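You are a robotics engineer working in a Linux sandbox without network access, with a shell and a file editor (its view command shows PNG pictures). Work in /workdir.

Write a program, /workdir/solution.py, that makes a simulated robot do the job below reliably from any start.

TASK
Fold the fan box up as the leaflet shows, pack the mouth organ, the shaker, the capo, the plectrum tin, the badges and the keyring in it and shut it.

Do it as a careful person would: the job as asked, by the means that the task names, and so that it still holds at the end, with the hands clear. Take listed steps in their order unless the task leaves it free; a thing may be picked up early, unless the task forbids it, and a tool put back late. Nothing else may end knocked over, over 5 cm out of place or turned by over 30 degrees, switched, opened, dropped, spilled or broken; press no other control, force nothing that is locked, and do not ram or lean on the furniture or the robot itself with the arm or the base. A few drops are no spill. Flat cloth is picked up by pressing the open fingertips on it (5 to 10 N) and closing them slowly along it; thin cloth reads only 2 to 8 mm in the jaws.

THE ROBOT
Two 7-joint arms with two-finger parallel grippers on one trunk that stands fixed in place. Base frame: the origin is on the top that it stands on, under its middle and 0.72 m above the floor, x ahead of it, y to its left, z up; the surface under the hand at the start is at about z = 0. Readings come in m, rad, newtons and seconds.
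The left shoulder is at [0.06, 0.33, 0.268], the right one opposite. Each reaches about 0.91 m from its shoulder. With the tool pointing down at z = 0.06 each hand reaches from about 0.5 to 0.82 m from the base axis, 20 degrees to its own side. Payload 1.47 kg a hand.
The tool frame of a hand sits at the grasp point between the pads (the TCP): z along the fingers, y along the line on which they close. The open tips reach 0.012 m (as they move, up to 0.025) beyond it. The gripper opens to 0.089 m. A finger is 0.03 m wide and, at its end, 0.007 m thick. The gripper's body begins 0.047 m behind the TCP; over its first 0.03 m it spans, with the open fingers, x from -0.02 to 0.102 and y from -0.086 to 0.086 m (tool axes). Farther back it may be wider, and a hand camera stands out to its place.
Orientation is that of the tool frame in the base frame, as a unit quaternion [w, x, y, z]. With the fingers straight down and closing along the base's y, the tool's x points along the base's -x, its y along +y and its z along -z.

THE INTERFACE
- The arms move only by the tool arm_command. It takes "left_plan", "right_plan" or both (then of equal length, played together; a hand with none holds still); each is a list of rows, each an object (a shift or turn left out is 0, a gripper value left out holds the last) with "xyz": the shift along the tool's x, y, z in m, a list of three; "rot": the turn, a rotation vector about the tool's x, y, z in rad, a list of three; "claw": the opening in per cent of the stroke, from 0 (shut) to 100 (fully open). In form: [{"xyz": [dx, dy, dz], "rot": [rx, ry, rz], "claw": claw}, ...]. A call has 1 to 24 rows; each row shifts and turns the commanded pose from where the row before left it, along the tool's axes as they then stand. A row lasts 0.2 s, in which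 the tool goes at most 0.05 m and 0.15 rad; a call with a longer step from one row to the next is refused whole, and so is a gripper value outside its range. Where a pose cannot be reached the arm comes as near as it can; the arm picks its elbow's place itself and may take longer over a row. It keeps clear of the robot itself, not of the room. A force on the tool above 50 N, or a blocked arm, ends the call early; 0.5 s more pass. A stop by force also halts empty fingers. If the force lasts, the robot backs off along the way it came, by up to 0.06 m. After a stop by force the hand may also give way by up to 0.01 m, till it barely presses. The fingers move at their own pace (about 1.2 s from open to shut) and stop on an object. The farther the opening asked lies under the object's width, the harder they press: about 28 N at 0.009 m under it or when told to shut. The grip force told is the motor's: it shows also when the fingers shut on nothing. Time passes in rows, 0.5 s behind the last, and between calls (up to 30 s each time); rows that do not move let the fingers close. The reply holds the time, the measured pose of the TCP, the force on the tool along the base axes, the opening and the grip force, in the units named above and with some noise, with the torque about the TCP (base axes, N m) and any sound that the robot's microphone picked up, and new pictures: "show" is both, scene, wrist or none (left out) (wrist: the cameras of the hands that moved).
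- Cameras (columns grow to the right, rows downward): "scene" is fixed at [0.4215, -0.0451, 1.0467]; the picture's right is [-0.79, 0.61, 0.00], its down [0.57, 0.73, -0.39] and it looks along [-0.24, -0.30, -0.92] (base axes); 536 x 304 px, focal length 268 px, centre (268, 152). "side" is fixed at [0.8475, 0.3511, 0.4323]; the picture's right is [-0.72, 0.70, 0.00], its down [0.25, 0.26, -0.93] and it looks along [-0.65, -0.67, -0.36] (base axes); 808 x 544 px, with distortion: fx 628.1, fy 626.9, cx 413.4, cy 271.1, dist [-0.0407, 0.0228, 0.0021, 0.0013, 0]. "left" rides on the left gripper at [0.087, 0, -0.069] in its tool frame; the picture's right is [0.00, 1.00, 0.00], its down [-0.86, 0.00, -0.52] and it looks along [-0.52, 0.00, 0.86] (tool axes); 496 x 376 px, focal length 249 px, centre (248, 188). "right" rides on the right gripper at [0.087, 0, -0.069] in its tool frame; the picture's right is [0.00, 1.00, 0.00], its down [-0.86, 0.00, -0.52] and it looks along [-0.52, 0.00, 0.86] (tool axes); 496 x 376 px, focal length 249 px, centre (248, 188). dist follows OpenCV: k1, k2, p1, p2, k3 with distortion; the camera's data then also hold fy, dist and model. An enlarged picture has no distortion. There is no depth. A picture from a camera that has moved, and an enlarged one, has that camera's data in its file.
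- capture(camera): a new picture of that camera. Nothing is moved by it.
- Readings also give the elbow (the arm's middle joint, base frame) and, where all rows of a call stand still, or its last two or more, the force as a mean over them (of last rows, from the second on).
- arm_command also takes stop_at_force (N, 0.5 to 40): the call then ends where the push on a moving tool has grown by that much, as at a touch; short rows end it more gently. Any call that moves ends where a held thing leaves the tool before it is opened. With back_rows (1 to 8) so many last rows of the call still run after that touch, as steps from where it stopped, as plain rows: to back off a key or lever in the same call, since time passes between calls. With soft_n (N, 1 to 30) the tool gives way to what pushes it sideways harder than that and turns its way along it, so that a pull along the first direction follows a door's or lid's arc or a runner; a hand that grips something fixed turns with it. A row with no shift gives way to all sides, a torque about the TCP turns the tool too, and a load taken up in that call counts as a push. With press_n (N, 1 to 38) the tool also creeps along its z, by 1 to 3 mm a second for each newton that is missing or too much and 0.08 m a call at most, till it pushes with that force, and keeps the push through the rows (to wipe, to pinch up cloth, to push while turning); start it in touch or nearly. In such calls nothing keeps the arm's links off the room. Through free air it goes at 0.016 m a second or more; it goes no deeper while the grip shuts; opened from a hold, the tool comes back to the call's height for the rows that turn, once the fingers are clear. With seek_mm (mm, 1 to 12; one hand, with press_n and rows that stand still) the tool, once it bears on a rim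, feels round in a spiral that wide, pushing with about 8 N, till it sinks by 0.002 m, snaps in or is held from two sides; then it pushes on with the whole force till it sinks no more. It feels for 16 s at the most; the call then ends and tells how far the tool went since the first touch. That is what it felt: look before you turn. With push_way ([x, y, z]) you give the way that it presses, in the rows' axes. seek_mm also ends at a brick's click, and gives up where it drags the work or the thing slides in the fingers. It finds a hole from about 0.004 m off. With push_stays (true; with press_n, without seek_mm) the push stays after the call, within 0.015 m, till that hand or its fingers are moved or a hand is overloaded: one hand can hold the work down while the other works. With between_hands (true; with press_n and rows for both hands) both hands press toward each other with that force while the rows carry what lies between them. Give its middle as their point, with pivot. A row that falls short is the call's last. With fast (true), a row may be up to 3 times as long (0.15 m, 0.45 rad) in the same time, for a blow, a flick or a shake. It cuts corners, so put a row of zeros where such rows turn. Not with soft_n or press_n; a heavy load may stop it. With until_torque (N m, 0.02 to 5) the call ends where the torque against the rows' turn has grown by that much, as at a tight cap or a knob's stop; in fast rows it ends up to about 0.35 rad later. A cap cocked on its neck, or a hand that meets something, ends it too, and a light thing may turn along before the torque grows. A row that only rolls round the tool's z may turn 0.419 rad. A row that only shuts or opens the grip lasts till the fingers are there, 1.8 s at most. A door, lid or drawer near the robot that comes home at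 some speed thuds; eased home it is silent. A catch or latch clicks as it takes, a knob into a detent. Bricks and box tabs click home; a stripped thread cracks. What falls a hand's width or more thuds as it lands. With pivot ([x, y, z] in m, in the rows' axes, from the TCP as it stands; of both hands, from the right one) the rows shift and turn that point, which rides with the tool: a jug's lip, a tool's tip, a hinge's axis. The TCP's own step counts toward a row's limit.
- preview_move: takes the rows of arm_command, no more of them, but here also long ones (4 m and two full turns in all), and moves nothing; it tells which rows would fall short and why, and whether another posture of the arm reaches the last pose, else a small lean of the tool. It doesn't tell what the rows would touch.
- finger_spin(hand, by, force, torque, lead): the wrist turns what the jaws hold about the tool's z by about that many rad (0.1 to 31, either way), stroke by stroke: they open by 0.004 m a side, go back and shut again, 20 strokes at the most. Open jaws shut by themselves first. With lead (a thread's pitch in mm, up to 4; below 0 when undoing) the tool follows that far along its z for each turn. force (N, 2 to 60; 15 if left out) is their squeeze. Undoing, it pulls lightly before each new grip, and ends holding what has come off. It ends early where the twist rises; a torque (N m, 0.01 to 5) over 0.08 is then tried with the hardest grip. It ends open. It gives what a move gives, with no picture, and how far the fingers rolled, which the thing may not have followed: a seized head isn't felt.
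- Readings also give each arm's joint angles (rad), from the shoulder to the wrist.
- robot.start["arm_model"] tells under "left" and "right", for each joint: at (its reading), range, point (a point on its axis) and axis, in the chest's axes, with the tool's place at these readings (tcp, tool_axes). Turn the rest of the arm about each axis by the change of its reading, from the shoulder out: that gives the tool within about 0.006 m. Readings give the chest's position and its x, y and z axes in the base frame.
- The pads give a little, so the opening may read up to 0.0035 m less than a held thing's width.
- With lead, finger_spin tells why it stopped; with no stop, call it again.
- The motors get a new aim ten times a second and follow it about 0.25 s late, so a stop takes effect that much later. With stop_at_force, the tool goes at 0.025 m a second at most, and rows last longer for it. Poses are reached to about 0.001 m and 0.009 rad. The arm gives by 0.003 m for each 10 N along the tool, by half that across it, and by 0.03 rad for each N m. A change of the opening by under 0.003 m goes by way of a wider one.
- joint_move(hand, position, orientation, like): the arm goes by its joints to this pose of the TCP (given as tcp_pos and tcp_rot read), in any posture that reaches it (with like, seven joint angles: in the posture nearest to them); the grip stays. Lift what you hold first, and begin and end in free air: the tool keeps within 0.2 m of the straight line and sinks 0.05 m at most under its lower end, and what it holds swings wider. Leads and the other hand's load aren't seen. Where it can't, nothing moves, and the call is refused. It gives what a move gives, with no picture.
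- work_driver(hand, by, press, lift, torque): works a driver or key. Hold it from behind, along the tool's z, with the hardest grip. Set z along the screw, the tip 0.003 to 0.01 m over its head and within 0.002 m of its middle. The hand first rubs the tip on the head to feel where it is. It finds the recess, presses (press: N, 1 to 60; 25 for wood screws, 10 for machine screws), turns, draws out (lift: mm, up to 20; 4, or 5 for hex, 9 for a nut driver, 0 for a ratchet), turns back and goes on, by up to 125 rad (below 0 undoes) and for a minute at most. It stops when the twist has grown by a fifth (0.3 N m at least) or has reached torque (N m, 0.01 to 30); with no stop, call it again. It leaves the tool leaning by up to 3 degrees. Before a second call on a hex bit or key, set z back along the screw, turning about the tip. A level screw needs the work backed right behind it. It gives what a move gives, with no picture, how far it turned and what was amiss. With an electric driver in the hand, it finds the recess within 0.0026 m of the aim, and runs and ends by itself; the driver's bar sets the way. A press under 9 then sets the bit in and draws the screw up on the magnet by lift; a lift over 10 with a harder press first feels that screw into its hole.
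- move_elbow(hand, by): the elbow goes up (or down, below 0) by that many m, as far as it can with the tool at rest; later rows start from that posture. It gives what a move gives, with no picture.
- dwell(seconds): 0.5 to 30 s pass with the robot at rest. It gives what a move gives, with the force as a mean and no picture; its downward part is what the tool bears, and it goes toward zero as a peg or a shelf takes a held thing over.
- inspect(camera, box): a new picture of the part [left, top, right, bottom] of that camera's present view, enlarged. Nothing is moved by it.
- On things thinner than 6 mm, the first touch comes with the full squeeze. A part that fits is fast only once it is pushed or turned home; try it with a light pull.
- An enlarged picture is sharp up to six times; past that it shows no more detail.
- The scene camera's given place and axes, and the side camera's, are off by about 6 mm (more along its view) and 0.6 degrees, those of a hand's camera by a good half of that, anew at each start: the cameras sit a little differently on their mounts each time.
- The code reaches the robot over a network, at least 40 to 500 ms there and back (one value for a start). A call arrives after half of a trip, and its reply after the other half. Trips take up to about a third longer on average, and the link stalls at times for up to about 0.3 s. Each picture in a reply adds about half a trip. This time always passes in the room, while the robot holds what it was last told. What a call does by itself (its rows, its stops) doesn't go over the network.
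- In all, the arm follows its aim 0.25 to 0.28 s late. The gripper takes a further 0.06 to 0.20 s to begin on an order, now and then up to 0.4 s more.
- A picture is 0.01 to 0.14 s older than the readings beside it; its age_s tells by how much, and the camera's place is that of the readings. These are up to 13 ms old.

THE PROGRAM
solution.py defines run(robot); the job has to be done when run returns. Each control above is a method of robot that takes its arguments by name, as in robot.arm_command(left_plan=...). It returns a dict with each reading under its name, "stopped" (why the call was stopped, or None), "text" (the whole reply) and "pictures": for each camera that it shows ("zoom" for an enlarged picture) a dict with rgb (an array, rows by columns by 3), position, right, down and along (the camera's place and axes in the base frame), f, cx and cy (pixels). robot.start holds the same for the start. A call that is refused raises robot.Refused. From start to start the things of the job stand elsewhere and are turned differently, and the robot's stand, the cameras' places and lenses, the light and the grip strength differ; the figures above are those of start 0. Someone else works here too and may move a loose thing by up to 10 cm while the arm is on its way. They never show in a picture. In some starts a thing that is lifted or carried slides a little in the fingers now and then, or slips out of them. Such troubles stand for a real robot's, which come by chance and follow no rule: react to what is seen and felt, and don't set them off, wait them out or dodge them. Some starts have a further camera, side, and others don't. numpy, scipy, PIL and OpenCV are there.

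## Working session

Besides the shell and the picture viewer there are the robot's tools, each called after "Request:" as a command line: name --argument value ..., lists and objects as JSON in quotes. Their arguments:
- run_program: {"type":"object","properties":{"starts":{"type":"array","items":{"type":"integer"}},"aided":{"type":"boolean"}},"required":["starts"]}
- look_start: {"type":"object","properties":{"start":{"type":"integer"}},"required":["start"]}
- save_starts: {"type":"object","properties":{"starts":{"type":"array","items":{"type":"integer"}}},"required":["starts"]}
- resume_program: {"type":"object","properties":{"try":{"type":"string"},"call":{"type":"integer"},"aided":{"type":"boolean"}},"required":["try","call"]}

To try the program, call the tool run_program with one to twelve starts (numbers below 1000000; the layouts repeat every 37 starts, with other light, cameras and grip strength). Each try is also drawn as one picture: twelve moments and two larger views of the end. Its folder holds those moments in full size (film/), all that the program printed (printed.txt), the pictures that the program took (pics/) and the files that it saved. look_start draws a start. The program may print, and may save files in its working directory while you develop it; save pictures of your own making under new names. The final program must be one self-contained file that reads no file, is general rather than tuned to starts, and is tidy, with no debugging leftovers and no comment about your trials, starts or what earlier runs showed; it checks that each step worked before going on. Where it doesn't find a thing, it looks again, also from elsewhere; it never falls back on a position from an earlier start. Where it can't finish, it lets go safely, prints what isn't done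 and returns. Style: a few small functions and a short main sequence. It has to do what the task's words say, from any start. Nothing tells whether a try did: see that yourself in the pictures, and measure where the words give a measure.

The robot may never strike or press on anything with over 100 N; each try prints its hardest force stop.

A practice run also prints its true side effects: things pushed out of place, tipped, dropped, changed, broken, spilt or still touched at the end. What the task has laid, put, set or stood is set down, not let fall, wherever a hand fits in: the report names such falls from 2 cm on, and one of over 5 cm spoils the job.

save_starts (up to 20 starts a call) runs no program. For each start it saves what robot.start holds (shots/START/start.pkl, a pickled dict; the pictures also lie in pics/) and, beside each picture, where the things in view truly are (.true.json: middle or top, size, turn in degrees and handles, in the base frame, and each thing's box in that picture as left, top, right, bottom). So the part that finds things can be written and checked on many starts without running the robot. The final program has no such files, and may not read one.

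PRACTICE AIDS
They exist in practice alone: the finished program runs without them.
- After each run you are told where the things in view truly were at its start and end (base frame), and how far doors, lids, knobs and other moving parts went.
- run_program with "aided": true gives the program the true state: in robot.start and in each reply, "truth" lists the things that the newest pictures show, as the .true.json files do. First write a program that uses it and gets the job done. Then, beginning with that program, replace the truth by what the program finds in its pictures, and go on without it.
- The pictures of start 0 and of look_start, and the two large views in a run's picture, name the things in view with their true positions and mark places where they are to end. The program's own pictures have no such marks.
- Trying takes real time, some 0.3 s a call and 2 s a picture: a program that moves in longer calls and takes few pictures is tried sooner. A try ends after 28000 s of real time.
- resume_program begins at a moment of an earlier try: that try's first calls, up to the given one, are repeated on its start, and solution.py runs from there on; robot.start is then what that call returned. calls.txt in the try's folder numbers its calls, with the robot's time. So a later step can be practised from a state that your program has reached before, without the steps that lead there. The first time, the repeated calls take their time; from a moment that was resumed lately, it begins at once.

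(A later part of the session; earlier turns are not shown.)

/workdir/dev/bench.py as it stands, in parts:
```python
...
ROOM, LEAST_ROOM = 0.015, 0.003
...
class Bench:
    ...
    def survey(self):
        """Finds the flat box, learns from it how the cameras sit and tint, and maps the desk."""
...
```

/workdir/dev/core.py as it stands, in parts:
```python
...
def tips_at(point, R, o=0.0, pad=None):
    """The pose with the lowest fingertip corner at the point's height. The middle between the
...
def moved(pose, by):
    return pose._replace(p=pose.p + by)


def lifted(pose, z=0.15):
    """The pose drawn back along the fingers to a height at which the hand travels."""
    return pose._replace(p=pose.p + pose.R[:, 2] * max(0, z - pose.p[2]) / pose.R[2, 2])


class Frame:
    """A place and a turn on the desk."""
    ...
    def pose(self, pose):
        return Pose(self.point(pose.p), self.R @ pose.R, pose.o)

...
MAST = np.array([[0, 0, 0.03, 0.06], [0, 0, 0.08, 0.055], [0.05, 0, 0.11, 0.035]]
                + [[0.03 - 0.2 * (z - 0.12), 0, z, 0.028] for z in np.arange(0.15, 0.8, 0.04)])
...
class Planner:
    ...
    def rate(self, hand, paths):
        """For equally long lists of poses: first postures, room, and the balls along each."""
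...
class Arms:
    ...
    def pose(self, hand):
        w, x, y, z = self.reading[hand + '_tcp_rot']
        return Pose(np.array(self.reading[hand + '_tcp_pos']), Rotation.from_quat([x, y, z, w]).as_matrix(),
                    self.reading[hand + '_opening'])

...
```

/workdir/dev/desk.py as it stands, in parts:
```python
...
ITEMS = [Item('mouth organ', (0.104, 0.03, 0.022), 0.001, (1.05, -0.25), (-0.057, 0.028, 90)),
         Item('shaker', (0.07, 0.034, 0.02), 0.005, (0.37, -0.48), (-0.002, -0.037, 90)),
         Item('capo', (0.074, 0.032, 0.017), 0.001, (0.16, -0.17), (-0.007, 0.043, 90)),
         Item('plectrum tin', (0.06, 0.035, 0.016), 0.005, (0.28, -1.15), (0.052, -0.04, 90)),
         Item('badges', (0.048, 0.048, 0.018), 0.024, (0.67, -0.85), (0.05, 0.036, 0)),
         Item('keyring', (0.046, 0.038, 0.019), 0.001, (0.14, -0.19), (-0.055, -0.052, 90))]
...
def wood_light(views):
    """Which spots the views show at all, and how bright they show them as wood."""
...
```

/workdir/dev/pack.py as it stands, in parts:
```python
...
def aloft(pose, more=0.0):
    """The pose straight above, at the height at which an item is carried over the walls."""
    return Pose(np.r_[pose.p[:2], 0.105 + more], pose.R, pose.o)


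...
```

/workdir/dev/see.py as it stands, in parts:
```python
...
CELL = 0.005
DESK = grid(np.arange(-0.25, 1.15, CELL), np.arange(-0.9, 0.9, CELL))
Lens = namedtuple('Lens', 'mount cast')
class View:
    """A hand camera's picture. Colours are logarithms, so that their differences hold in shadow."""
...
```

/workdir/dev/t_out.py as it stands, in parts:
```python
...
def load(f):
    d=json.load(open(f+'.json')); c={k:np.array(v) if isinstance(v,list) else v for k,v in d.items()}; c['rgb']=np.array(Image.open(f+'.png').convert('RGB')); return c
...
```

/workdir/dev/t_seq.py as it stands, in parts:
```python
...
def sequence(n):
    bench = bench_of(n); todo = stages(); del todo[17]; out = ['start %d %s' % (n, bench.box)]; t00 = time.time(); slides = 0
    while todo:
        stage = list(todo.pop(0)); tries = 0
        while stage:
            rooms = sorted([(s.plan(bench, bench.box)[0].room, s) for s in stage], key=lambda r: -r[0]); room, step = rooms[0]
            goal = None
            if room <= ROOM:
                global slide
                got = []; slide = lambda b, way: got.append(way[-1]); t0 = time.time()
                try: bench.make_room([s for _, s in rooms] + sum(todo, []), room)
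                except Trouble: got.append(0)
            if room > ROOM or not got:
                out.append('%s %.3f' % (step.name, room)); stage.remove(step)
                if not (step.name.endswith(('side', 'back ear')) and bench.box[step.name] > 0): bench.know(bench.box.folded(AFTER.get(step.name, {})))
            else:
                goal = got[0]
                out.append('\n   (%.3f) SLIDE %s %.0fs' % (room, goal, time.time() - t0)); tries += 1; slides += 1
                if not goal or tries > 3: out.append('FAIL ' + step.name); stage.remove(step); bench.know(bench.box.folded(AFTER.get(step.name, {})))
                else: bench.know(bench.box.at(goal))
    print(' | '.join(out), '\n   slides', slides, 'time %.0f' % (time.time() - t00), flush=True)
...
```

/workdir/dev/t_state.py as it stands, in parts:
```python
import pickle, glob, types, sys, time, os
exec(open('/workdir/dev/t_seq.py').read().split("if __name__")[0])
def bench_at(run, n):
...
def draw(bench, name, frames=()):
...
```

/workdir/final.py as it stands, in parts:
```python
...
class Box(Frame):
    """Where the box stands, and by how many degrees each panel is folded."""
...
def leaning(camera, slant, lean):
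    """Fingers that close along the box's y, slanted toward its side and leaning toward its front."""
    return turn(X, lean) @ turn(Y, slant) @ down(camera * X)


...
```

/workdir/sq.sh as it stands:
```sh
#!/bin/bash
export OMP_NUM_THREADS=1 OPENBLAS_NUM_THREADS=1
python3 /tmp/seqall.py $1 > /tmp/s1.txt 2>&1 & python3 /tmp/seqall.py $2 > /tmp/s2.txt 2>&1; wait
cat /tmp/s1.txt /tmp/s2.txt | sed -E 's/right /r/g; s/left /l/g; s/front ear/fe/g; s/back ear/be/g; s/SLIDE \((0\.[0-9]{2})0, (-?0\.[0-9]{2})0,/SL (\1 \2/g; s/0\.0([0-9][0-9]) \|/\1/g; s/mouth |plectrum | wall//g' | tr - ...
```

Request:
run_program --starts '[23,20,22,9,7,10]' --aided true

```text
start 23: the program ran to its end; ended at 76 s after 33 calls; force stops 0; side effects: none; picture: runs/071_start23/film.png
truly, at the start (base frame, m): fan box middle [0.378, 0.25, 0.002], turned 94.0 degrees; mouth organ middle [0.739, 0.237, 0.019], turned -118.0 degrees; fan box inside top [0.376, 0.25, 0.003], turned 94.0 degrees; shaker middle [0.878, 0.157, 0.018], turned -117.0 degrees; capo middle [0.809, 0.197, 0.017], turned -122.0 degrees; plectrum tin middle [0.684, 0.141, 0.016], turned -123.0 degrees; badges middle [0.823, 0.062, 0.017], turned -120.0 degrees; keyring middle [0.754, 0.101, 0.018], turned -116.0 degrees; fan box right side middle [0.37, 0.372, 0.002], turned to 0.0 degrees (shut 90.0, open 0.0); box leaflet middle [0.309, -0.165, 0.133], turned -176.0 degrees; fan box right front ear middle [0.487, 0.38, 0.002], turned to -0.0 degrees (shut 90.0, open 0.0); fan box right back ear middle [0.253, 0.364, 0.002], turned to 0.0 degrees (shut 90.0, open 0.0); fan box left front ear middle [0.503, 0.136, 0.002], turned to -0.0 degrees (shut 90.0, open 0.0); fan box front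 wall middle [0.495, 0.258, 0.002], turned to -0.0 degrees (shut 90.0, open 0.0); fan box left side middle [0.386, 0.128, 0.002], turned to 0.0 degrees (shut 90.0, open 0.0); fan box wall top middle [0.524, 0.26, 0.002], turned to -0.0 degrees (shut 90.0, open 0.0)
truly, at the end (base frame, m): fan box middle [0.378, 0.25, 0.002], turned 94.0 degrees; mouth organ middle [0.739, 0.237, 0.019], turned -118.0 degrees; fan box inside top [0.376, 0.25, 0.003], turned 94.0 degrees; shaker middle [0.878, 0.157, 0.018], turned -117.0 degrees; capo middle [0.809, 0.197, 0.017], turned -122.0 degrees; plectrum tin middle [0.684, 0.141, 0.016], turned -123.0 degrees; badges middle [0.823, 0.062, 0.017], turned -120.0 degrees; keyring middle [0.754, 0.101, 0.018], turned -116.0 degrees; gift board middle [0.786, 0.158, 0.004], turned -120.0 degrees; fan box inner wall middle [0.552, 0.262, 0.002], turned to -0.0 degrees (shut 90.0, open 0.0); fan box left front ear middle [0.503, 0.136, 0.002], turned to -0.0 degrees (shut 90.0, open 0.0); fan box wall top middle [0.524, 0.26, 0.002], turned to -0.0 degrees (shut 90.0, open 0.0); headphones middle [0.26, -0.7, 0.157], turned 152.0 degrees; fan box front wall middle [0.495, 0.258, 0.002], turned to -0.0 degrees (shut 90.0, open 0.0); fan box right front ear middle [0.487, 0.38, 0.002], turned to -0.0 degrees (shut 90.0, open 0.0); desktop synthesiser middle [0.73, 0.19, -0.17], turned -180.0 degrees
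truly, parts that move: fan box right side turns from 90 (shut) to 0 (open) degrees: 0 at the start, 0 to 0 on the way, 0 at the end; fan box right front ear turns from 90 (shut) to 0 (open) degrees: -0 at the start, -0 to -0 on the way, -0 at the end; fan box right back ear turns from 90 (shut) to 0 (open) degrees: 0 at the start, 0 to 0 on the way, 0 at the end; fan box left front ear turns from 90 (shut) to 0 (open) degrees: -0 at the start, -0 to -0 on the way, -0 at the end; fan box front wall turns from 90 (shut) to 0 (open) degrees: -0 at the start, -0 to -0 on the way, -0 at the end; fan box left side turns from 90 (shut) to 0 (open) degrees: 0 at the start, 0 to 0 on the way, 0 at the end; fan box wall top turns from 90 (shut) to 0 (open) degrees: -0 at the start, -0 to -0 on the way, -0 at the end; fan box left back ear turns from 90 (shut) to 0 (open) degrees: 0 at the start, 0 to 0 on the way, 0 at the end
[('mout', 0.82, (0.7385, 0.2380, 63.0)), ('shak', 0.85, (0.8750, 0.1570, 63.0)), ('capo', 0.59, (0.8075, 0.1975, 60.0)), ('plec', 0.85, (0.6845, 0.1420, 57.0)), ('badg', 0.83, (0.8225, 0.0610, 0.0)), ('keyr', 0.87, (0.7535, 0.1015, 63.0))]

start 20: the program ran to its end; ended at 61 s after 30 calls; force stops 0; side effects: none; picture: runs/071_start20/film.png
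truly, at the start (base frame, m): fan box middle [0.106, 0.173, 0.002], turned -178.0 degrees; mouth organ middle [0.189, 0.508, 0.019], turned 62.0 degrees; fan box inside top [0.106, 0.171, 0.003], turned -178.0 degrees; shaker middle [0.051, 0.589, 0.018], turned 63.0 degrees; capo middle [0.12, 0.548, 0.017], turned 58.0 degrees; plectrum tin middle [0.244, 0.603, 0.016], turned 57.0 degrees; badges middle [0.106, 0.684, 0.017], turned 60.0 degrees; keyring middle [0.175, 0.643, 0.018], turned 64.0 degrees; box leaflet middle [0.472, 0.053, 0.133], turned -73.0 degrees; gift board middle [0.143, 0.587, 0.004], turned 60.0 degrees; fan box left back ear middle [0.232, 0.06, 0.002], turned to 0.0 degrees (shut 90.0, open 0.0); fan box left side middle [0.228, 0.177, 0.002], turned to 0.0 degrees (shut 90.0, open 0.0); fan box left lid wing middle [0.226, -0.056, 0.002], turned to 0.0 degrees (shut 90.0, open 0.0); fan box left front ear middle [0.224, 0.295, 0.002], turned to -0.0 degrees (shut 90.0, open 0.0); fan box back wall middle [0.11, 0.056, 0.002], turned to -0.0 degrees (shut 90.0, open 0.0); fan box lid middle [0.114, -0.056, 0.002], turned to 0.0 degrees (shut 90.0, open 0.0)
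truly, at the end (base frame, m): fan box middle [0.106, 0.173, 0.002], turned -178.0 degrees; mouth organ middle [0.189, 0.508, 0.019], turned 62.0 degrees; fan box inside top [0.106, 0.171, 0.003], turned -178.0 degrees; shaker middle [0.051, 0.589, 0.018], turned 63.0 degrees; capo middle [0.12, 0.548, 0.017], turned 58.0 degrees; plectrum tin middle [0.244, 0.603, 0.016], turned 57.0 degrees; badges middle [0.106, 0.684, 0.017], turned 60.0 degrees; keyring middle [0.175, 0.643, 0.018], turned 64.0 degrees; gift board middle [0.143, 0.587, 0.004], turned 60.0 degrees; fan box inner wall middle [0.1, 0.347, 0.002], turned to 0.0 degrees (shut 90.0, open 0.0); fan box wall top middle [0.101, 0.319, 0.002], turned to -0.0 degrees (shut 90.0, open 0.0); fan box front wall middle [0.102, 0.29, 0.002], turned to -0.0 degrees (shut 90.0, open 0.0); fan box left front ear middle [0.224, 0.295, 0.002], turned to -0.0 degrees (shut 90.0, open 0.0); fan box right front ear middle [-0.02, 0.286, 0.002], turned to -0.0 degrees (shut 90.0, open 0.0)
truly, parts that move: fan box left back ear turns from 90 (shut) to 0 (open) degrees: 0 at the start, 0 to 0 on the way, 0 at the end; fan box left side turns from 90 (shut) to 0 (open) degrees: 0 at the start, 0 to 0 on the way, 0 at the end; fan box left lid wing turns from 90 (shut) to 0 (open) degrees: 0 at the start, 0 to 0 on the way, 0 at the end; fan box left front ear turns from 90 (shut) to 0 (open) degrees: -0 at the start, -0 to -0 on the way, -0 at the end; fan box back wall turns from 90 (shut) to 0 (open) degrees: -0 at the start, -0 to -0 on the way, -0 at the end; fan box lid turns from 90 (shut) to 0 (open) degrees: 0 at the start, 0 to 0 on the way, 0 at the end; fan box inner wall turns from 90 (shut) to 0 (open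) degrees: 0 at the start, 0 to 0 on the way, 0 at the end; fan box front wall turns from 90 (shut) to 0 (open) degrees: -0 at the start, -0 to -0 on the way, -0 at the end
[('mout', 0.83, (0.1900, 0.5075, 63.0)), ('shak', 0.78, (0.0535, 0.5885, 63.0)), ('capo', 0.68, (0.1210, 0.5480, 57.0)), ('plec', 0.91, (0.2440, 0.6035, 57.0)), ('badg', 0.78, (0.1075, 0.6830, 0.0)), ('keyr', 0.95, (0.1765, 0.6440, 63.0))]

start 22: the program ran to its end; ended at 60 s after 30 calls; force stops 0; side effects: none; picture: runs/071_start22/film.png
truly, at the start (base frame, m): fan box middle [0.203, 0.075, 0.002], turned 176.0 degrees; mouth organ middle [0.159, 0.611, 0.019], turned -89.0 degrees; fan box inside top [0.203, 0.074, 0.003], turned 176.0 degrees; shaker middle [0.319, 0.607, 0.018], turned -88.0 degrees; capo middle [0.239, 0.609, 0.017], turned -93.0 degrees; plectrum tin middle [0.157, 0.501, 0.016], turned -94.0 degrees; badges middle [0.317, 0.497, 0.017], turned -91.0 degrees; keyring middle [0.237, 0.499, 0.018], turned -87.0 degrees; box leaflet middle [0.526, 0.081, 0.133], turned -89.0 degrees; fan box left side middle [0.325, 0.066, 0.002], turned to 0.0 degrees (shut 90.0, open 0.0); fan box left back ear middle [0.315, -0.05, 0.002], turned to 0.0 degrees (shut 90.0, open 0.0); fan box left front ear middle [0.334, 0.183, 0.002], turned to -0.0 degrees (shut 90.0, open 0.0); fan box left lid wing middle [0.297, -0.165, 0.002], turned to 0.0 degrees (shut 90.0, open 0.0); fan box back wall middle [0.194, -0.041, 0.002], turned to -0.0 degrees (shut 90.0, open 0.0); gift board middle [0.238, 0.564, 0.004], turned -91.0 degrees; fan box front wall middle [0.212, 0.192, 0.002], turned to -0.0 degrees (shut 90.0, open 0.0)
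truly, at the end (base frame, m): fan box middle [0.203, 0.075, 0.002], turned 176.0 degrees; mouth organ middle [0.159, 0.611, 0.019], turned -89.0 degrees; fan box inside top [0.203, 0.074, 0.003], turned 176.0 degrees; shaker middle [0.319, 0.607, 0.018], turned -88.0 degrees; capo middle [0.239, 0.609, 0.017], turned -93.0 degrees; plectrum tin middle [0.157, 0.501, 0.016], turned -94.0 degrees; badges middle [0.317, 0.497, 0.017], turned -91.0 degrees; keyring middle [0.237, 0.499, 0.018], turned -87.0 degrees; gift board middle [0.238, 0.564, 0.004], turned -91.0 degrees; lead tester power switch middle [0.426, 0.878, 0.122], turned to -0.0 degrees (shut 0.0, open 50.0); desktop synthesiser middle [0.16, 0.48, -0.17], turned -90.0 degrees; fan box inner wall middle [0.216, 0.249, 0.002], turned to 0.0 degrees (shut 90.0, open 0.0); patch chart middle [0.629, 0.52, 0.133], turned -90.0 degrees; fan box lid flap middle [0.177, -0.26, 0.002], turned to 0.0 degrees (shut 90.0, open 0.0); fan box wall top middle [0.214, 0.221, 0.002], turned to -0.0 degrees (shut 90.0, open 0.0)
truly, parts that move: fan box left side turns from 90 (shut) to 0 (open) degrees: 0 at the start, 0 to 0 on the way, 0 at the end; fan box left back ear turns from 90 (shut) to 0 (open) degrees: 0 at the start, 0 to 0 on the way, 0 at the end; fan box left front ear turns from 90 (shut) to 0 (open) degrees: -0 at the start, -0 to -0 on the way, -0 at the end; fan box left lid wing turns from 90 (shut) to 0 (open) degrees: 0 at the start, 0 to 0 on the way, 0 at the end; fan box back wall turns from 90 (shut) to 0 (open) degrees: -0 at the start, -0 to -0 on the way, -0 at the end; fan box front wall turns from 90 (shut) to 0 (open) degrees: -0 at the start, -0 to -0 on the way, -0 at the end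; fan box wall top turns from 90 (shut) to 0 (open) degrees: -0 at the start, -0 to -0 on the way, -0 at the end; fan box inner wall turns from 90 (shut) to 0 (open) degrees: 0 at the start, 0 to 0 on the way, 0 at the end
[('mout', 0.83, (0.1590, 0.6085, 90.0)), ('shak', 0.86, (0.3180, 0.6055, 93.0)), ('capo', 0.79, (0.2385, 0.6070, 87.0)), ('plec', 0.76, (0.1590, 0.5005, 87.0)), ('badg', 0.82, (0.3165, 0.4960, 0.0)), ('keyr', 0.91, (0.2370, 0.4975, 93.0))]

start 9: the program ran to its end; ended at 57 s after 29 calls; force stops 0; side effects: none; picture: runs/071_start9/film.png
truly, at the start (base frame, m): fan box middle [0.231, -0.08, 0.002], turned 22.0 degrees; mouth organ middle [0.274, -0.486, 0.019], turned 167.0 degrees; fan box inside top [0.23, -0.078, 0.003], turned 22.0 degrees; shaker middle [0.232, -0.64, 0.018], turned 168.0 degrees; capo middle [0.253, -0.563, 0.017], turned 163.0 degrees; plectrum tin middle [0.168, -0.457, 0.016], turned 162.0 degrees; badges middle [0.126, -0.612, 0.017], turned 165.0 degrees; keyring middle [0.147, -0.534, 0.018], turned 169.0 degrees; fan box right side middle [0.345, -0.035, 0.002], turned to 0.0 degrees (shut 90.0, open 0.0); fan box right front ear middle [0.388, -0.144, 0.002], turned to -0.0 degrees (shut 90.0, open 0.0); fan box right back ear middle [0.301, 0.074, 0.002], turned to 0.0 degrees (shut 90.0, open 0.0); fan box front wall middle [0.274, -0.189, 0.002], turned to -0.0 degrees (shut 90.0, open 0.0); fan box wall top middle [0.285, -0.216, 0.002], turned to -0.0 degrees (shut 90.0, open 0.0); fan box inner wall middle [0.296, -0.242, 0.002], turned to 0.0 degrees (shut 90.0, open 0.0); fan box back wall middle [0.188, 0.029, 0.002], turned to -0.0 degrees (shut 90.0, open 0.0);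 gift board middle [0.209, -0.551, 0.004], turned 165.0 degrees
truly, at the end (base frame, m): fan box middle [0.231, -0.08, 0.002], turned 22.0 degrees; mouth organ middle [0.274, -0.486, 0.019], turned 167.0 degrees; fan box inside top [0.23, -0.078, 0.003], turned 22.0 degrees; shaker middle [0.232, -0.64, 0.018], turned 168.0 degrees; capo middle [0.253, -0.563, 0.017], turned 163.0 degrees; plectrum tin middle [0.168, -0.457, 0.016], turned 162.0 degrees; badges middle [0.126, -0.612, 0.017], turned 165.0 degrees; keyring middle [0.147, -0.534, 0.018], turned 169.0 degrees; gift board middle [0.209, -0.551, 0.004], turned 165.0 degrees; fan box left front ear middle [0.161, -0.234, 0.002], turned to -0.0 degrees (shut 90.0, open 0.0); desktop synthesiser middle [0.19, -0.43, -0.17], turned 90.0 degrees; fan box inner wall middle [0.296, -0.242, 0.002], turned to 0.0 degrees (shut 90.0, open 0.0)
truly, parts that move: fan box right side turns from 90 (shut) to 0 (open) degrees: 0 at the start, 0 to 0 on the way, 0 at the end; fan box right front ear turns from 90 (shut) to 0 (open) degrees: -0 at the start, -0 to -0 on the way, -0 at the end; fan box right back ear turns from 90 (shut) to 0 (open) degrees: 0 at the start, 0 to 0 on the way, 0 at the end; fan box front wall turns from 90 (shut) to 0 (open) degrees: -0 at the start, -0 to -0 on the way, -0 at the end; fan box wall top turns from 90 (shut) to 0 (open) degrees: -0 at the start, -0 to -0 on the way, -0 at the end; fan box inner wall turns from 90 (shut) to 0 (open) degrees: 0 at the start, 0 to 0 on the way, 0 at the end; fan box back wall turns from 90 (shut) to 0 (open) degrees: -0 at the start, -0 to -0 on the way, -0 at the end; fan box lid turns from 90 (shut) to 0 (open) degrees: 0 at the start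, 0 to 0 on the way, 0 at the end
[('mout', 0.81, (0.2725, -0.4860, 168.0)), ('shak', 0.87, (0.2305, -0.6390, 168.0)), ('capo', 0.76, (0.2515, -0.5625, 162.0)), ('plec', 0.8, (0.1675, -0.4590, 162.0)), ('badg', 0.86, (0.1240, -0.6120, 0.0)), ('keyr', 0.93, (0.1450, -0.5340, 168.0))]

start 7: the program ran to its end; ended at 62 s after 29 calls; force stops 0; side effects: none; picture: runs/071_start7/film.png
truly, at the start (base frame, m): fan box middle [0.294, 0.227, 0.002], turned 34.0 degrees; mouth organ middle [0.414, -0.222, 0.019], turned 73.0 degrees; fan box inside top [0.293, 0.228, 0.003], turned 34.0 degrees; shaker middle [0.263, -0.171, 0.018], turned 74.0 degrees; capo middle [0.338, -0.197, 0.017], turned 69.0 degrees; plectrum tin middle [0.45, -0.118, 0.016], turned 68.0 degrees; badges middle [0.298, -0.067, 0.017], turned 71.0 degrees; keyring middle [0.374, -0.092, 0.018], turned 75.0 degrees; gift board middle [0.353, -0.154, 0.004], turned 71.0 degrees; fan box front wall middle [0.359, 0.13, 0.002], turned to -0.0 degrees (shut 90.0, open 0.0); fan box wall top middle [0.375, 0.106, 0.002], turned to -0.0 degrees (shut 90.0, open 0.0); fan box inner wall middle [0.391, 0.082, 0.002], turned to 0.0 degrees (shut 90.0, open 0.0); fan box right front ear middle [0.461, 0.197, 0.002], turned to -0.0 degrees (shut 90.0, open 0.0); fan box left front ear middle [0.258, 0.061, 0.002], turned to -0.0 degrees (shut 90.0, open 0.0); fan box right side middle [0.395, 0.295, 0.002], turned to 0.0 degrees (shut 90.0, open 0.0); fan box left side middle [0.193, 0.159, 0.002], turned to 0.0 degrees (shut 90.0, open 0.0)
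truly, at the end (base frame, m): fan box middle [0.294, 0.227, 0.002], turned 34.0 degrees; mouth organ middle [0.414, -0.222, 0.019], turned 73.0 degrees; fan box inside top [0.293, 0.228, 0.003], turned 34.0 degrees; shaker middle [0.263, -0.171, 0.018], turned 74.0 degrees; capo middle [0.338, -0.197, 0.017], turned 69.0 degrees; plectrum tin middle [0.45, -0.118, 0.016], turned 68.0 degrees; badges middle [0.298, -0.067, 0.017], turned 71.0 degrees; keyring middle [0.374, -0.092, 0.018], turned 75.0 degrees; gift board middle [0.353, -0.154, 0.004], turned 71.0 degrees; fan box left front ear middle [0.258, 0.061, 0.002], turned to -0.0 degrees (shut 90.0, open 0.0); fan box inner wall middle [0.391, 0.082, 0.002], turned to 0.0 degrees (shut 90.0, open 0.0); fan box wall top middle [0.375, 0.106, 0.002], turned to -0.0 degrees (shut 90.0, open 0.0); fan box front wall middle [0.359, 0.13, 0.002], turned to -0.0 degrees (shut 90.0, open 0.0); fan box right lid wing middle [0.257, 0.482, 0.002], turned to 0.0 degrees (shut 90.0, open 0.0); fan box right back ear middle [0.33, 0.392, 0.002], turned to 0.0 degrees (shut 90.0, open 0.0); fan box left side middle [0.193, 0.159, 0.002], turned to 0.0 degrees (shut 90.0, open 0.0)
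truly, parts that move: fan box front wall turns from 90 (shut) to 0 (open) degrees: -0 at the start, -0 to -0 on the way, -0 at the end; fan box wall top turns from 90 (shut) to 0 (open) degrees: -0 at the start, -0 to -0 on the way, -0 at the end; fan box inner wall turns from 90 (shut) to 0 (open) degrees: 0 at the start, 0 to 0 on the way, 0 at the end; fan box right front ear turns from 90 (shut) to 0 (open) degrees: -0 at the start, -0 to -0 on the way, -0 at the end; fan box left front ear turns from 90 (shut) to 0 (open) degrees: -0 at the start, -0 to -0 on the way, -0 at the end; fan box right side turns from 90 (shut) to 0 (open) degrees: 0 at the start, 0 to 0 on the way, 0 at the end; fan box left side turns from 90 (shut) to 0 (open) degrees: 0 at the start, 0 to 0 on the way, 0 at the end; fan box right lid wing turns from 90 (shut) to 0 (open) degrees: 0 at the start, 0 to 0 on the way, 0 at the end
[('mout', 0.85, (0.4150, -0.2225, 72.0)), ('shak', 0.76, (0.2635, -0.1700, 75.0)), ('capo', 0.67, (0.3385, -0.1970, 69.0)), ('plec', 0.89, (0.4495, -0.1175, 69.0)), ('badg', 0.7, (0.2980, -0.0665, 0.0)), ('keyr', 0.95, (0.3745, -0.0920, 75.0))]

start 10: the program ran to its end; ended at 75 s after 30 calls; force stops 0; side effects: none; picture: runs/071_start10/film.png
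truly, at the start (base frame, m): fan box middle [0.21, 0.159, 0.002], turned 166.0 degrees; mouth organ middle [0.23, 0.663, 0.019], turned 174.0 degrees; fan box inside top [0.21, 0.157, 0.003], turned 166.0 degrees; shaker middle [0.207, 0.505, 0.018], turned 175.0 degrees; capo middle [0.219, 0.584, 0.017], turned 170.0 degrees; plectrum tin middle [0.122, 0.679, 0.016], turned 169.0 degrees; badges middle [0.098, 0.521, 0.017], turned 172.0 degrees; keyring middle [0.11, 0.6, 0.018], turned 176.0 degrees; box leaflet middle [0.504, -0.025, 0.133], turned -90.0 degrees; gift board middle [0.174, 0.591, 0.004], turned 172.0 degrees; fan box left back ear middle [0.3, 0.016, 0.002], turned to 0.0 degrees (shut 90.0, open 0.0); fan box left side middle [0.329, 0.13, 0.002], turned to 0.0 degrees (shut 90.0, open 0.0); fan box left lid wing middle [0.263, -0.094, 0.002], turned to 0.0 degrees (shut 90.0, open 0.0); fan box left front ear middle [0.357, 0.244, 0.002], turned to -0.0 degrees (shut 90.0, open 0.0); fan box back wall middle [0.182, 0.045, 0.002], turned to -0.0 degrees (shut 90.0, open 0.0); lead tester power switch middle [0.426, 0.878, 0.122], turned to -0.0 degrees (shut 0.0, open 50.0)
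truly, at the end (base frame, m): fan box middle [0.21, 0.159, 0.002], turned 166.0 degrees; mouth organ middle [0.23, 0.663, 0.019], turned 174.0 degrees; fan box inside top [0.21, 0.157, 0.003], turned 166.0 degrees; shaker middle [0.207, 0.505, 0.018], turned 175.0 degrees; capo middle [0.219, 0.584, 0.017], turned 170.0 degrees; plectrum tin middle [0.122, 0.679, 0.016], turned 169.0 degrees; badges middle [0.098, 0.521, 0.017], turned 172.0 degrees; keyring middle [0.11, 0.6, 0.018], turned 176.0 degrees; gift board middle [0.174, 0.591, 0.004], turned 172.0 degrees; fan box right front ear middle [0.12, 0.302, 0.002], turned to -0.0 degrees (shut 90.0, open 0.0); fan box inner wall middle [0.252, 0.328, 0.002], turned to -0.0 degrees (shut 90.0, open 0.0); fan box wall top middle [0.245, 0.301, 0.002], turned to -0.0 degrees (shut 90.0, open 0.0); desktop synthesiser middle [0.16, 0.48, -0.17], turned -90.0 degrees; fan box front wall middle [0.238, 0.273, 0.002], turned to -0.0 degrees (shut 90.0, open 0.0)
truly, parts that move: fan box left back ear turns from 90 (shut) to 0 (open) degrees: 0 at the start, 0 to 0 on the way, 0 at the end; fan box left side turns from 90 (shut) to 0 (open) degrees: 0 at the start, 0 to 0 on the way, 0 at the end; fan box left lid wing turns from 90 (shut) to 0 (open) degrees: 0 at the start, 0 to 0 on the way, 0 at the end; fan box left front ear turns from 90 (shut) to 0 (open) degrees: -0 at the start, -0 to -0 on the way, -0 at the end; fan box back wall turns from 90 (shut) to 0 (open) degrees: -0 at the start, -0 to -0 on the way, -0 at the end; lead tester power switch turns from 0 (shut) to 50 (open) degrees: -0 at the start, -0 to -0 on the way, -0 at the end; fan box lid turns from 90 (shut) to 0 (open) degrees: 0 at the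 start, 0 to 0 on the way, 0 at the end; fan box inner wall turns from 90 (shut) to 0 (open) degrees: -0 at the start, -0 to -0 on the way, -0 at the end
[('mout', 0.82, (0.2300, 0.6640, 174.0)), ('shak', 0.84, (0.2075, 0.5050, 174.0)), ('capo', 0.75, (0.2180, 0.5845, 171.0)), ('plec', 0.91, (0.1220, 0.6790, 168.0)), ('badg', 0.77, (0.0980, 0.5215, 0.0)), ('keyr', 0.93, (0.1100, 0.6010, 177.0))]
```

```bash
cd /workdir && cat >> dev/t_state.py <<'E'

def truth_of(n):
    T = {}
    for f in glob.glob('/workdir/shots/%d/pics/*.true.json' % n):
        j = json.load(open(f))
        for t in (j if isinstance(j, list) else j.get('things', j)): T[t['name']] = t
    return T
def first_bench(n):
    runs = [r for r in sorted(glob.glob('/workdir/runs/0[6-9][0-9]_start%d' % n)) if glob.glob(r + '/00[0-4]?_state.pkl')]
    run = os.path.basename(runs[-1]); first = int(os.path.basename(sorted(glob.glob(runs[-1] + '/*_state.pkl'))[0])[:4])
    b = bench_at(run, first); T = truth_of(n)
    for it in ITEMS:
        if it.name in T: b.places[it] = Frame(*T[it.name]['centre'][:2], T[it.name]['yaw'])
    return b
E
cat > dev/seqall.py <<'E'
exec(open('/workdir/dev/t_state.py').read())
bench_of = first_bench
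for n in sys.argv[1:]: sequence(int(n))
E
sed -i 's#/tmp/seqall.py#dev/seqall.py#g' sq.sh
python3 - <<'E'
exec(open('/workdir/dev/t_state.py').read())
ims=[]
for n in (23,20,22,9,7,10):
    b=first_bench(n); d=b.desk; draw(b,'/tmp/d.png'); im=cv2.imread('/tmp/d.png')[::-1,::-1].copy()
    for p in d.sheet_balls: cv2.circle(im,tuple(int(v) for v in ((p[:3]-DESK[0,0])[[1,0]]/CELL*3)),3,(0,0,255),-1)
    ims.append(cv2.resize(im[::-1,::-1],None,fx=.4,fy=.4,interpolation=cv2.INTER_AREA))
    P=DESK[d.top>0]; print(n,P.min(0)[:2].round(2),P.max(0)[:2].round(2),len(d.sheet_balls),d.middle_of_board.round(3))
cv2.imwrite('/tmp/d.png',np.vstack([np.hstack(ims[:3]),np.hstack(ims[3:])]))
E
(OMP_NUM_THREADS=1 OPENBLAS_NUM_THREADS=1 timeout 570 python3 dev/seqall.py 23 > /tmp/s23.txt 2>&1 &)
```

```text
23 [-0.2  -0.26] [1.   0.41] 308 [0.785 0.16  0.   ]
20 [-0.11 -0.4 ] [0.58 0.8 ] 189 [0.145 0.59  0.   ]
22 [-0.05 -0.45] [0.69 0.75] 315 [0.24  0.565 0.   ]
9 [-0.25 -0.7 ] [0.41 0.5 ] 0 [ 0.205 -0.555  0.   ]
7 [-0.19 -0.4 ] [0.51 0.8 ] 0 [ 0.355 -0.155  0.   ]
10 [-0.06 -0.45] [0.74 0.75] 427 [0.17  0.595 0.   ]
```

View /tmp/d.png

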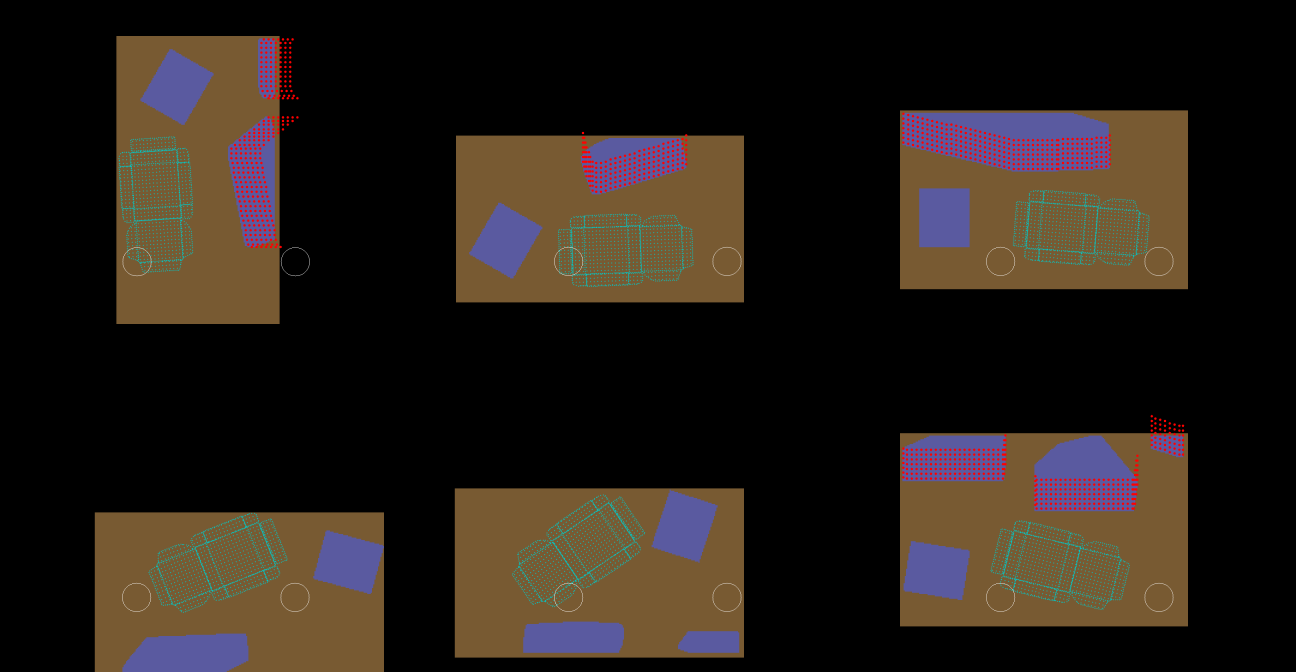

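```bash
cd /workdir && python3 - <<'E'
s=open('dev/t_seq.py').read()
s=s.replace("if room <= ROOM:","enough = max(0.01 * 0.6 ** tries, LEAST_ROOM)\n            if room <= enough:").replace("if room > ROOM or not got:","if room > enough or not got:")
s=s.replace("        stage = list(todo.pop(0)); tries = 0\n","        stage = list(todo.pop(0)); tries = 0; open('/tmp/seq%d.txt' % n, 'w').write(' | '.join(out))\n")
open('dev/t_seq.py','w').write(s)
E
pkill -f seqall; (OMP_NUM_THREADS=1 OPENBLAS_NUM_THREADS=1 timeout 900 python3 dev/seqall.py 23 > /tmp/s23.txt 2>&1 &)
cat > /tmp/t2.py <<'E'
exec(open('/workdir/dev/t_state.py').read())
def survey_views(run):
    s=pickle.load(open('/workdir/runs/%s/survey.pkl'%run,'rb')); out=[]
    for h,p,c in s['views']:
        v=View(p,Lens(*s['lenses'][h]),MAST); v.clear=c.astype(np.float32); out.append(v)
    return out,Box(*s['box'])
ims=[]
for run in ('071_start20','071_start23','071_start22'):
    views,box=survey_views(run); seen,light=wood_light(views[:-1])
    im=np.zeros(seen.shape+(3,),np.uint8); im[seen]=(160,60,60); im[light>0]=(light[light>0,None]*[0.8,1.3,1.6]).clip(0,255)
    ims.append(im[::-1,::-1])
cv2.imwrite('/tmp/d.png',np.hstack(ims))
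b=first_bench(23); arm=b.planner.arms['left']
for item in ITEMS:
    place=b.places[item]; (length,width,_)=item.size; res=[]
    for name,turned,w in (('across',0,width),('along',90,length)):
        for lean in (0,10,20):
            best=[]
            for slant in (0,12,22,32,42,52):
                poses=[Frame(*place.c[:2],place.yaw+turned).pose(moved(tips_at(np.array([0,0,0.004]),leaning(c,s*slant,l*lean),w),0.008*Z)) for c in (1,-1) for s in (1,-1) for l in (1,-1)]
                b.planner.things=b.desk.sheet_balls
                r=b.planner.rate('left',[[aloft(p),p,lifted(p,0.24)] for p in poses])[1]; best.append(r.max())
            res.append('%s%d %s'%(name,lean,(np.array(best)*1000).round().astype(int).tolist()))
            if name=='along': break
    print(item.name,'%.3f'%np.linalg.norm(place.c-arm.foot),' '.join(res))
E
OMP_NUM_THREADS=1 python3 /tmp/t2.py; sleep 45; cat /tmp/seq23.txt
```

```text
mouth organ 0.685 across0 [-12, 32, 44, 49, 46, 26] across10 [61, 71, 73, 71, 70, 49] across20 [80, 78, 63, 58, 63, 60] along0 [-12, 66, 79, 56, 35, 32]
shaker 0.836 across0 [-389, -538, -372, -420, -524, -288] across10 [-95, -444, -239, -297, -213, -161] across20 [-101, -42, -433, -368, -52, -209] along0 [-492, -172, -155, 15, 35, 48]
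capo 0.761 across0 [-135, -123, -38, -26, -24, -43] across10 [-6, 27, 38, 44, 44, 38] across20 [46, 59, 63, 60, 58, 41] along0 [-230, 10, 50, 67, 39, 37]
plectrum tin 0.652 across0 [34, 49, 55, 55, 35, -32] across10 [74, 80, 76, 74, 58, -7] across20 [77, 77, 71, 57, 67, 14] along0 [34, 79, 71, 42, -6, 31]
badges 0.809 across0 [-446, -593, -297, -408, -612, -278] across10 [-117, -192, -63, -220, -242, -177] across20 [-15, 8, 9, -4, -28, -128] along0 [-489, -54, 9, 52, 20, 34]
keyring 0.731 across0 [-270, -82, -68, -148, -275, -224] across10 [38, 42, 42, 31, -24, -84] across20 [67, 68, 65, 61, 13, -24] along0 [-66, 45, 71, 47, 18, 3]
start 23 (0.377, 0.251, 94) | 
   (-0.006) SLIDE (0.340, 0.160, 94) 3s | left side 0.008 | 
   (0.005) SLIDE (0.340, 0.120, 94) 11s | right side 0.009 | right front ear 0.012 | left front ear 0.009 | left back ear 0.012 | 
   (-0.040) SLIDE (0.320, 0.200, -16) 6s | right back ear 0.009 | 
   (0.004) SLIDE (0.320, 0.120, -46) 6s | front wall 0.014 | 
   (0.006) SLIDE (0.360, 0.120, -46) 0s | inner wall 0.032 | right side 0.065 | left side 0.063
```

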